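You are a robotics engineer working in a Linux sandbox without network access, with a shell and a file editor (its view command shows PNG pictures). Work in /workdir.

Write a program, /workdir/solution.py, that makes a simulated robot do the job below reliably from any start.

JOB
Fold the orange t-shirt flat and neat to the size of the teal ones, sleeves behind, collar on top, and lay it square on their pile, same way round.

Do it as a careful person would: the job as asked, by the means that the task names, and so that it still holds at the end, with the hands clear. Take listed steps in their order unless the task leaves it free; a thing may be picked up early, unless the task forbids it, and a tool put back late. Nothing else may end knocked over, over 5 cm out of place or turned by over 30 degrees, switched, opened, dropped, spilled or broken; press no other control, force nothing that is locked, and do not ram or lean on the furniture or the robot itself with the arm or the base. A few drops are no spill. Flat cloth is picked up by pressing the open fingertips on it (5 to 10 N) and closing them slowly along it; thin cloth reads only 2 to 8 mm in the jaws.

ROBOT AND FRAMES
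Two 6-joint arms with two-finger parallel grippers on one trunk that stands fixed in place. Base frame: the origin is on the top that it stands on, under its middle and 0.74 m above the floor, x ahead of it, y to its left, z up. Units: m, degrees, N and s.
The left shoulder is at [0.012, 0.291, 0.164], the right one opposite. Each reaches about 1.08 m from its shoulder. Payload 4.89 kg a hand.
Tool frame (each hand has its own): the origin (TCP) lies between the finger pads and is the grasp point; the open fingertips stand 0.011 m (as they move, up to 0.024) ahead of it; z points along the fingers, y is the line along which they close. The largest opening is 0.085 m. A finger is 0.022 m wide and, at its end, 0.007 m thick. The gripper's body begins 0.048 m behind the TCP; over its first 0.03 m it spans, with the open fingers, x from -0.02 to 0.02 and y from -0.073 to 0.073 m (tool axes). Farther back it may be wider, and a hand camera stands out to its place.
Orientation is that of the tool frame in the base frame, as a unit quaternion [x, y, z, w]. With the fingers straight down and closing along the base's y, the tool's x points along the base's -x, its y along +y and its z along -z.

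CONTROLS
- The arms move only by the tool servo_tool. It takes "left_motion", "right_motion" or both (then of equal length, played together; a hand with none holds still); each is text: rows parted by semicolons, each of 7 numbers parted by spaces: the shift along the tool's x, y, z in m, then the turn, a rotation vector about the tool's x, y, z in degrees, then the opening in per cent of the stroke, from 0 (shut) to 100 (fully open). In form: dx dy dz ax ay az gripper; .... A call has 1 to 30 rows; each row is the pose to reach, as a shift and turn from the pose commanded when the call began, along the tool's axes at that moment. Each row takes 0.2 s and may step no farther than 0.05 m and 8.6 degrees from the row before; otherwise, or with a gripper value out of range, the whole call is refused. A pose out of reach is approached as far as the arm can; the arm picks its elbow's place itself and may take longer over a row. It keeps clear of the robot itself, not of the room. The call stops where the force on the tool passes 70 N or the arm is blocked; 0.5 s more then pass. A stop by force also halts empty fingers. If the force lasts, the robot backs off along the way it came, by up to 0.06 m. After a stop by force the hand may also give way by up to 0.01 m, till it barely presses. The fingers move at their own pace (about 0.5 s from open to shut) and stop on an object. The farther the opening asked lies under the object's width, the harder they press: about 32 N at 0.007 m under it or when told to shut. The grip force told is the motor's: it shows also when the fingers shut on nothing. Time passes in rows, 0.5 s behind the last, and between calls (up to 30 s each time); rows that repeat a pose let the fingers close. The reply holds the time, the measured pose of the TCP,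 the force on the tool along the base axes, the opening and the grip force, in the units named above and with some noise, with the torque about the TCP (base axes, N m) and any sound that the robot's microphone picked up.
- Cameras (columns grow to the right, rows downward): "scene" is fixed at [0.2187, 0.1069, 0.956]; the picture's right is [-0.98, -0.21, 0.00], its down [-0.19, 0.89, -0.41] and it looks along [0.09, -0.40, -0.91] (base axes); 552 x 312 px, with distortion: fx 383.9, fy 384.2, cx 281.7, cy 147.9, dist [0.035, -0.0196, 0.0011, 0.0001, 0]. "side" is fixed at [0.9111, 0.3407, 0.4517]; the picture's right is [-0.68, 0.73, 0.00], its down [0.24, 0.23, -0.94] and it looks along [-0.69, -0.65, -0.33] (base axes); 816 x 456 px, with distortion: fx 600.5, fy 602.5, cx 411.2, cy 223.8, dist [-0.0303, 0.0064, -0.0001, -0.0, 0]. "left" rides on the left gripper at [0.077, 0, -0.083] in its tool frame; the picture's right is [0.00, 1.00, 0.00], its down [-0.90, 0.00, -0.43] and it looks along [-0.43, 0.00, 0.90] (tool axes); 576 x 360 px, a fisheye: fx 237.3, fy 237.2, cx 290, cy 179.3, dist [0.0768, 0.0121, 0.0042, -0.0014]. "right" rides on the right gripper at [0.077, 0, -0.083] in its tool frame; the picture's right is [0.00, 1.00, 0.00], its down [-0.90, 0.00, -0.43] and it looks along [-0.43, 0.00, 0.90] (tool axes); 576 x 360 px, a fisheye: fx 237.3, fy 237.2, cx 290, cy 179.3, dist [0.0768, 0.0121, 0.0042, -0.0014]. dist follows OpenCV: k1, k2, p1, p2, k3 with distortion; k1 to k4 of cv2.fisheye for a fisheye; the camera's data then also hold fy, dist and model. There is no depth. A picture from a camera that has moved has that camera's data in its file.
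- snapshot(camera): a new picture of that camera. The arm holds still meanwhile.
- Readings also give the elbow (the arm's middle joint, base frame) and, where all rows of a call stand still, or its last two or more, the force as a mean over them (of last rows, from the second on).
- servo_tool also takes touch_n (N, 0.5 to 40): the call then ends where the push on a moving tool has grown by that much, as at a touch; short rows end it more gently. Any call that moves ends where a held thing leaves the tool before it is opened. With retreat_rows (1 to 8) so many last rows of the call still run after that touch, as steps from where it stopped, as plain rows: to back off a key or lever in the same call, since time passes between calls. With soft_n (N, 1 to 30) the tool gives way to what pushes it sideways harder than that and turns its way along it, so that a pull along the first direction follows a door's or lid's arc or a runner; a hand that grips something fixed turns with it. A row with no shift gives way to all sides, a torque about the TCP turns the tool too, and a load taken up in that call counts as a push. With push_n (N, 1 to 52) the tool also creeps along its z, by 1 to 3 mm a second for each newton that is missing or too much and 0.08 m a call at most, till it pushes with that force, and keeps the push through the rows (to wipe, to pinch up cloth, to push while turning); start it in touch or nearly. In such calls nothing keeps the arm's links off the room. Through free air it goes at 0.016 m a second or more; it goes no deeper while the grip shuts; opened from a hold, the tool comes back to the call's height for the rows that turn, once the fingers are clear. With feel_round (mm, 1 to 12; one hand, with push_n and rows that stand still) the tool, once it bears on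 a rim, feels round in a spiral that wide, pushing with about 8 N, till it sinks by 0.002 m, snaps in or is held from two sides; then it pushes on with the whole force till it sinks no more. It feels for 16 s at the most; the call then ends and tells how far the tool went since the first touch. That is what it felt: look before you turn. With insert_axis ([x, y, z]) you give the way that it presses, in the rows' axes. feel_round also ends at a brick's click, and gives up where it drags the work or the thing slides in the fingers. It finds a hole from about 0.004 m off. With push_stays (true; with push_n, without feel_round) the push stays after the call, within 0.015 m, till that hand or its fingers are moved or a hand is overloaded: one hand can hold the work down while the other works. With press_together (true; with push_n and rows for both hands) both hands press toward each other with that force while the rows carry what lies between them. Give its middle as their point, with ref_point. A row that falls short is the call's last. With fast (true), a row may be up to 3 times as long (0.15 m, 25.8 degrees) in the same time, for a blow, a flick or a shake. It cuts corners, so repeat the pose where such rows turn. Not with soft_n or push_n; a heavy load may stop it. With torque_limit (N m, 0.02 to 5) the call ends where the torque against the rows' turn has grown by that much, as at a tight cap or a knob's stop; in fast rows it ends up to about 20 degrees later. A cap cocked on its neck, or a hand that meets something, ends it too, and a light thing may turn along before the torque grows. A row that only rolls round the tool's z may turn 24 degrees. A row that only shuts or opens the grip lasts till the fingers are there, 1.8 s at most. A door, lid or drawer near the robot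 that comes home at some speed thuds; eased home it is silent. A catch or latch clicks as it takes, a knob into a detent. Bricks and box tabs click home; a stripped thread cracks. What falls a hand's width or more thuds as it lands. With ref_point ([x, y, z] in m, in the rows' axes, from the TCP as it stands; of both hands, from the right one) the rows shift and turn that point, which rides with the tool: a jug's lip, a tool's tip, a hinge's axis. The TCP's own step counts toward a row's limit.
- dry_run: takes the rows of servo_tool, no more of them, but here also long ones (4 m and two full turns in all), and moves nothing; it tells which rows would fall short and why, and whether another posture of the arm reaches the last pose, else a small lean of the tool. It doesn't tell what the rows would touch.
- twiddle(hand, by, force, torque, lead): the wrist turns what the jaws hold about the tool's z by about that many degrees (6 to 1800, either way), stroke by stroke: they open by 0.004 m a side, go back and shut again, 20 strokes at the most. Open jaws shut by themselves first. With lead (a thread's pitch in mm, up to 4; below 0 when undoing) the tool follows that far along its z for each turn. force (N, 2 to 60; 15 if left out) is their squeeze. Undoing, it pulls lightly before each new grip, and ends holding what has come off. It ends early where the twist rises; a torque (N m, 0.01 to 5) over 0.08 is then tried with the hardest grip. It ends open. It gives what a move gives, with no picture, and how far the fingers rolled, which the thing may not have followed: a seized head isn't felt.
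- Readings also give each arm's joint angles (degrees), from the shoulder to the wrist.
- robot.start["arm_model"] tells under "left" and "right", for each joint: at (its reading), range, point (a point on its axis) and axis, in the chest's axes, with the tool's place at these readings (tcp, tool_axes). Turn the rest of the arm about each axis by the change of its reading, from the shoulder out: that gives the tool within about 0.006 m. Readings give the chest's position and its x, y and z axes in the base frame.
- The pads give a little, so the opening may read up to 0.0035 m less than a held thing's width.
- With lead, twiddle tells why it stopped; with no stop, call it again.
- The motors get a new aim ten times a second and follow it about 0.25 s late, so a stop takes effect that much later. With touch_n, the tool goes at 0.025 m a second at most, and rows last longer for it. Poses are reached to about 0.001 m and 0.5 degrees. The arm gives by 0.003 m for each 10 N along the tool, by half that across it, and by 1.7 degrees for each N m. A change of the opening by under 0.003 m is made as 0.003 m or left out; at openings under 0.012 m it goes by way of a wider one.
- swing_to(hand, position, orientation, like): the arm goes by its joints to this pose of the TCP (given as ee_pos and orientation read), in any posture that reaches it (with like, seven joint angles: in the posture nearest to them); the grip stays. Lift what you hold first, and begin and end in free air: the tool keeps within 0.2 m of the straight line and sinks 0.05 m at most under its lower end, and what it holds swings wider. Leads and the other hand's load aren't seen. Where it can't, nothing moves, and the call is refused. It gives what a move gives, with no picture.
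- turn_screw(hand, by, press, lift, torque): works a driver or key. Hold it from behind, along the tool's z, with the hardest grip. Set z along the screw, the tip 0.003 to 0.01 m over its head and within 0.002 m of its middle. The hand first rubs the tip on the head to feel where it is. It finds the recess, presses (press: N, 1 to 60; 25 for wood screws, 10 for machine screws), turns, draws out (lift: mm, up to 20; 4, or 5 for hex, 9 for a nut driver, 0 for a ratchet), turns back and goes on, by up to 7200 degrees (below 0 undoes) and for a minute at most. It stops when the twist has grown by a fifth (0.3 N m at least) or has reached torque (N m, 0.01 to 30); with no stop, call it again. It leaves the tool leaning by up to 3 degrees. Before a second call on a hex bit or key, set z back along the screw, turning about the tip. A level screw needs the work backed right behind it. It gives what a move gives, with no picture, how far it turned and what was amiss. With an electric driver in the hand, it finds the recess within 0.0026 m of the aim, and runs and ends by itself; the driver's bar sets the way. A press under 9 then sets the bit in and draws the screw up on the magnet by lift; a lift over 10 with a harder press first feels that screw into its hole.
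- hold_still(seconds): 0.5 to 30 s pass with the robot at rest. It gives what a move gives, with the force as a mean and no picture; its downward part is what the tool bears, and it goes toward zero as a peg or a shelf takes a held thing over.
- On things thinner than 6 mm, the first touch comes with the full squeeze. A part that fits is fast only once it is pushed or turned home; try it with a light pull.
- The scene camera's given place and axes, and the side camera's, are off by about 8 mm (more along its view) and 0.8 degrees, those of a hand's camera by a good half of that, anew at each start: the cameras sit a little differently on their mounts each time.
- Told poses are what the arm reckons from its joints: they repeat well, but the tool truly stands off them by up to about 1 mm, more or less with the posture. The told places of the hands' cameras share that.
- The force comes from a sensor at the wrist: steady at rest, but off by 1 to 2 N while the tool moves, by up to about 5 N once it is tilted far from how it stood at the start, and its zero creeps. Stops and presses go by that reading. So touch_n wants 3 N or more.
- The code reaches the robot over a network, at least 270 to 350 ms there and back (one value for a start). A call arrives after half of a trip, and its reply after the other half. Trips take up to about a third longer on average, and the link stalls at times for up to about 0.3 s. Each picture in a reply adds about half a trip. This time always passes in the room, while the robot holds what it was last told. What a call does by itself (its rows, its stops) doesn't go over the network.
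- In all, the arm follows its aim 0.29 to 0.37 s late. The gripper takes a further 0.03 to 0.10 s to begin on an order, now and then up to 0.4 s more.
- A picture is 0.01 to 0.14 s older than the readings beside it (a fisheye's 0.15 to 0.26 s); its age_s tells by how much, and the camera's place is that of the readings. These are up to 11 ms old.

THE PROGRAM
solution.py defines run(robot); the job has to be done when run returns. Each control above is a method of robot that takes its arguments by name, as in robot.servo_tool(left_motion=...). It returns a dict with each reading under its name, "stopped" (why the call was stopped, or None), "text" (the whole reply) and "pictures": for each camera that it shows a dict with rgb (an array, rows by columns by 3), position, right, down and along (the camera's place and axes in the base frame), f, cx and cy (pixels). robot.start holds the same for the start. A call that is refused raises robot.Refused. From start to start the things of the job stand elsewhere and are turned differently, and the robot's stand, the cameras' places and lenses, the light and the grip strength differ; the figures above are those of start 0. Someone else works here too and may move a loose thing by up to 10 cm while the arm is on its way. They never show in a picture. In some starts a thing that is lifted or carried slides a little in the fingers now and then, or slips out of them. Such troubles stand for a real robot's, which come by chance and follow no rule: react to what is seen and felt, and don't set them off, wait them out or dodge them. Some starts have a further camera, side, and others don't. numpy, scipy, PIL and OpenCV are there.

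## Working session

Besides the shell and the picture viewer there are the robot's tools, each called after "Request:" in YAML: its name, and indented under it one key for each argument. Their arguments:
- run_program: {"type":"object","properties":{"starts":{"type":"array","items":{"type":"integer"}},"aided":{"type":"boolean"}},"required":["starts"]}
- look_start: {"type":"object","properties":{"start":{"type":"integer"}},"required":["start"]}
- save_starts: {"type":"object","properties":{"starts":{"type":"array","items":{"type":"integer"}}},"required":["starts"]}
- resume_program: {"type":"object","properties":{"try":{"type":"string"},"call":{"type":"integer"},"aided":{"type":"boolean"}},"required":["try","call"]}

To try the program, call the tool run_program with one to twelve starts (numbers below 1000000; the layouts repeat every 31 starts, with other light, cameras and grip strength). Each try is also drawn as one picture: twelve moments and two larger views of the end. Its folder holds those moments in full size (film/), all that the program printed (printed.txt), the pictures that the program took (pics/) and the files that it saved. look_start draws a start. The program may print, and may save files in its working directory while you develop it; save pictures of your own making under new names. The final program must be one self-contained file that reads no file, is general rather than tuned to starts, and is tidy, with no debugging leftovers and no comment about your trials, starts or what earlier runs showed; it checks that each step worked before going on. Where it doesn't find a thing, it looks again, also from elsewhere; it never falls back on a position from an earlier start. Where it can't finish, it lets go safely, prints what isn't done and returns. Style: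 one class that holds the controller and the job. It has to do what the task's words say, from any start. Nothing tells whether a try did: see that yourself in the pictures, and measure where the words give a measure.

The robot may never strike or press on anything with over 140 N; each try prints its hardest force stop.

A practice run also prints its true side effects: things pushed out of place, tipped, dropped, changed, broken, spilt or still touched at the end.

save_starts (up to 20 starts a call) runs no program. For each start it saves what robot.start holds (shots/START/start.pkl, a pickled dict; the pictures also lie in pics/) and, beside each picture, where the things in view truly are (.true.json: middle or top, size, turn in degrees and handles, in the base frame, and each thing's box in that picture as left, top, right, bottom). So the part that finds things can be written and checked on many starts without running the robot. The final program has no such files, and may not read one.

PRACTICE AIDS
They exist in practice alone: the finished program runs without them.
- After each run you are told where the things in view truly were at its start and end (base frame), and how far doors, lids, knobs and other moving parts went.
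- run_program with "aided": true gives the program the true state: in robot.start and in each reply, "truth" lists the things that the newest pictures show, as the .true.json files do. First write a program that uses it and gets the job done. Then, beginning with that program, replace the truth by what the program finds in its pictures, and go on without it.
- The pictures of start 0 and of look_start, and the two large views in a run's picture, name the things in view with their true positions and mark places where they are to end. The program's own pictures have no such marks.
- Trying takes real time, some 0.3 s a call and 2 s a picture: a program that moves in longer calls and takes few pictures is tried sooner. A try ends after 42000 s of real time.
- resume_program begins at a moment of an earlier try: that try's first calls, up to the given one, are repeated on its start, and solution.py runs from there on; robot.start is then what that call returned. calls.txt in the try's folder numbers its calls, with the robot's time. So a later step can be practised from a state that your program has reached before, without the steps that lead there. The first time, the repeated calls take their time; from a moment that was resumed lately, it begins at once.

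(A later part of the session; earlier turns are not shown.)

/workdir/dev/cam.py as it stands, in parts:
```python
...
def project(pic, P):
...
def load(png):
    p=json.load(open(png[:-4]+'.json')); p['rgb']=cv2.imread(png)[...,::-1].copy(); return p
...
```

Request:
resume_program:
  try: "013_start39"
  call: 37
  aided: true

```text
start 39: the program ran to its end; ended at 132 s after 35 calls; force stops 0; side effects: rainbow tee is still touched; picture: runs/015_start39/film.png
truly, at the start (base frame, m): orange t-shirt middle [0.272, -0.075, 0.002], its own corners (two of the hem, then the upper outer ends) [[0.444, 0.152, 0.002], [0.112, 0.161, 0.002], [0.017, -0.183, 0.003], [0.521, -0.196, 0.003]], the middle of its top edge [0.267, -0.278, 0.002], 100% lying open; folded teal t-shirt middle [0.284, 0.284, 0.031], turned 88.0 degrees
truly, at the end (base frame, m): orange t-shirt middle [0.399, 0.002, 0.189], its own corners (two of the hem, then the upper outer ends) [[0.439, -0.013, 0.088], [0.377, 0.027, 0.103], [0.418, -0.03, 0.123], [0.4, 0.029, 0.131]], the middle of its top edge [0.385, -0.014, 0.069], 9% lying open; folded teal t-shirt middle [0.284, 0.284, 0.031], turned 88.0 degrees; folded teal t-shirt middle [0.285, 0.295, 0.01], turned 86.0 degrees
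```

```bash
cd /workdir; cat runs/015_start39/log.txt; cat > dev/crop.py <<'E'
import sys; sys.path.insert(0,'dev')
from cam import *
# crop.py rundir x y z radius first last
d=sys.argv[1]; c=np.array(list(map(float,sys.argv[2:5]))); ims=[]
for f in sorted(glob.glob(d+'/pics/*_side.png'))[int(sys.argv[6]):int(sys.argv[7])]:
    p=load(f); u,v=project(p,c); r=int(float(sys.argv[5])*p['f']/np.linalg.norm(c-p['position']))
    ims.append(cv2.resize(cv2.getRectSubPix(p['rgb'],(2*r,2*r),(float(u),float(v))),(260,260),interpolation=cv2.INTER_CUBIC))
while len(ims)%5: ims.append(ims[0]*0)
cv2.imwrite('dev/a.png',np.vstack([np.hstack(ims[i:i+5]) for i in range(0,len(ims),5)])[...,::-1])
E
python dev/crop.py runs/015_start39 0.4 -0.02 0.17 0.19 0 20
```

```text
pinched    t86.0 hem ( 179  -13  -27) ( 177   19  -27) slv (-132  -47  -24) (-122   66  -28) neck (-212   -1  -27) w [0.0079, 0.0072]
z0.10      t88.6 hem ( 158  -13  -94) ( 154   21  -94) slv (-114  -48  -91) (-103   64  -95) neck (-194   -1  -94) w [0.0072, 0.0068]
z0.17      t91.0 hem (  89  -16 -168) (  83   26 -169) slv ( -48  -51 -154) (   1   47 -168) neck (-129    4 -168) w [0.0072, 0.0068]
z0.22      t93.1 hem (   7  -44 -218) (  17   30 -204) slv ( -24  -39 -180) (  18   16 -176) neck ( -70    1 -218) w [0.0072, 0.0068]
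z0.26      t95.2 hem (   9  -44 -221) (  27   31 -203) slv ( -17  -35 -183) (  25   19 -175) neck ( -22    6 -240) w [0.0072, 0.0068]
z0.31      t97.3 hem (   9  -44 -220) (  25   31 -204) slv ( -16  -36 -182) (  24   19 -174) neck ( -22    6 -240) w [0.0072, 0.0068]
wait       t97.3 hem (   9  -44 -220) (  25   31 -204) slv ( -17  -36 -182) (  24   19 -174) neck ( -23    6 -240) w [0.0072, 0.0068]
wait       t97.3 hem (   9  -44 -220) (  25   31 -204) slv ( -17  -36 -182) (  24   19 -174) neck ( -23    6 -240) w [0.0072, 0.0068]
wait       t97.3 hem (   9  -44 -220) (  25   31 -204) slv ( -17  -36 -182) (  24   19 -174) neck ( -23    6 -240) w [0.0072, 0.0068]
turned     t111.2 hem (   5  -43 -221) (  21   32 -205) slv ( -18  -36 -183) (  23   18 -176) neck ( -24    5 -240) w [0.0068, 0.0068]
d6 s0      t113.5 hem (   8  -32 -221) (  25   18 -204) slv ( -20  -30 -184) (  31   10 -179) neck ( -19   11 -239) w [0.0068, 0.0068]
d12 s0     t116.1 hem (  10  -15 -219) (  30   10 -202) slv ( -27  -21 -182) (  37    2 -177) neck ( -18   15 -235) w [0.0068, 0.0068]
d12 s4     t118.3 hem (  10  -17 -219) (  29   11 -203) slv ( -23  -26 -183) (  34    3 -177) neck ( -20   12 -236) w [0.0068, 0.0068]
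d20 s4     t120.8 hem (  16   -4 -216) (  37    7 -198) slv ( -24  -23 -179) (  43   -0 -174) neck ( -12   15 -232) w [0.0068, 0.0068]
d0 s3      t123.4 hem (  10  -43 -222) (  13   38 -207) slv ( -14  -34 -184) (  25   16 -177) neck ( -18    6 -240) w [0.0068, 0.0068]
d0 s0      t125.9 hem (   8  -44 -221) (  16   38 -207) slv ( -15  -33 -185) (  25   13 -178) neck ( -20    5 -240) w [0.0068, 0.0068]
yaw10      t128.3 hem (   2  -44 -222) (  20   34 -207) slv ( -19  -28 -186) (  29   10 -178) neck ( -16   10 -241) w [0.0068, 0.0065]
yaw-10     t131.1 hem (  16  -38 -222) (   4   35 -207) slv ( -10  -33 -187) (  21   20 -179) neck ( -20    3 -241) w [0.0068, 0.0065]
```

View /workdir/dev/a.png

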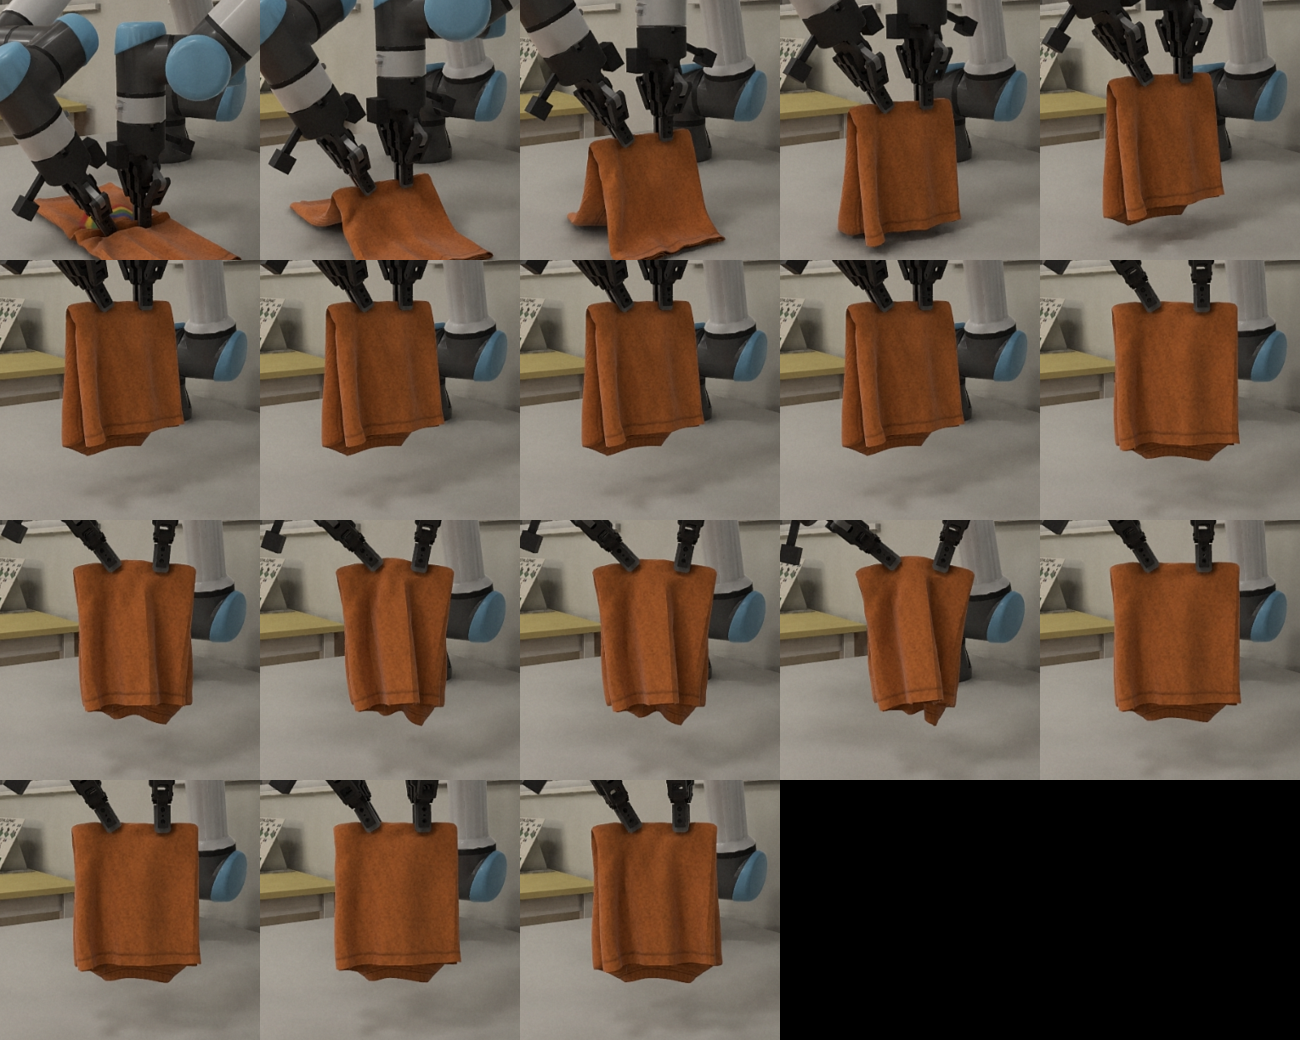

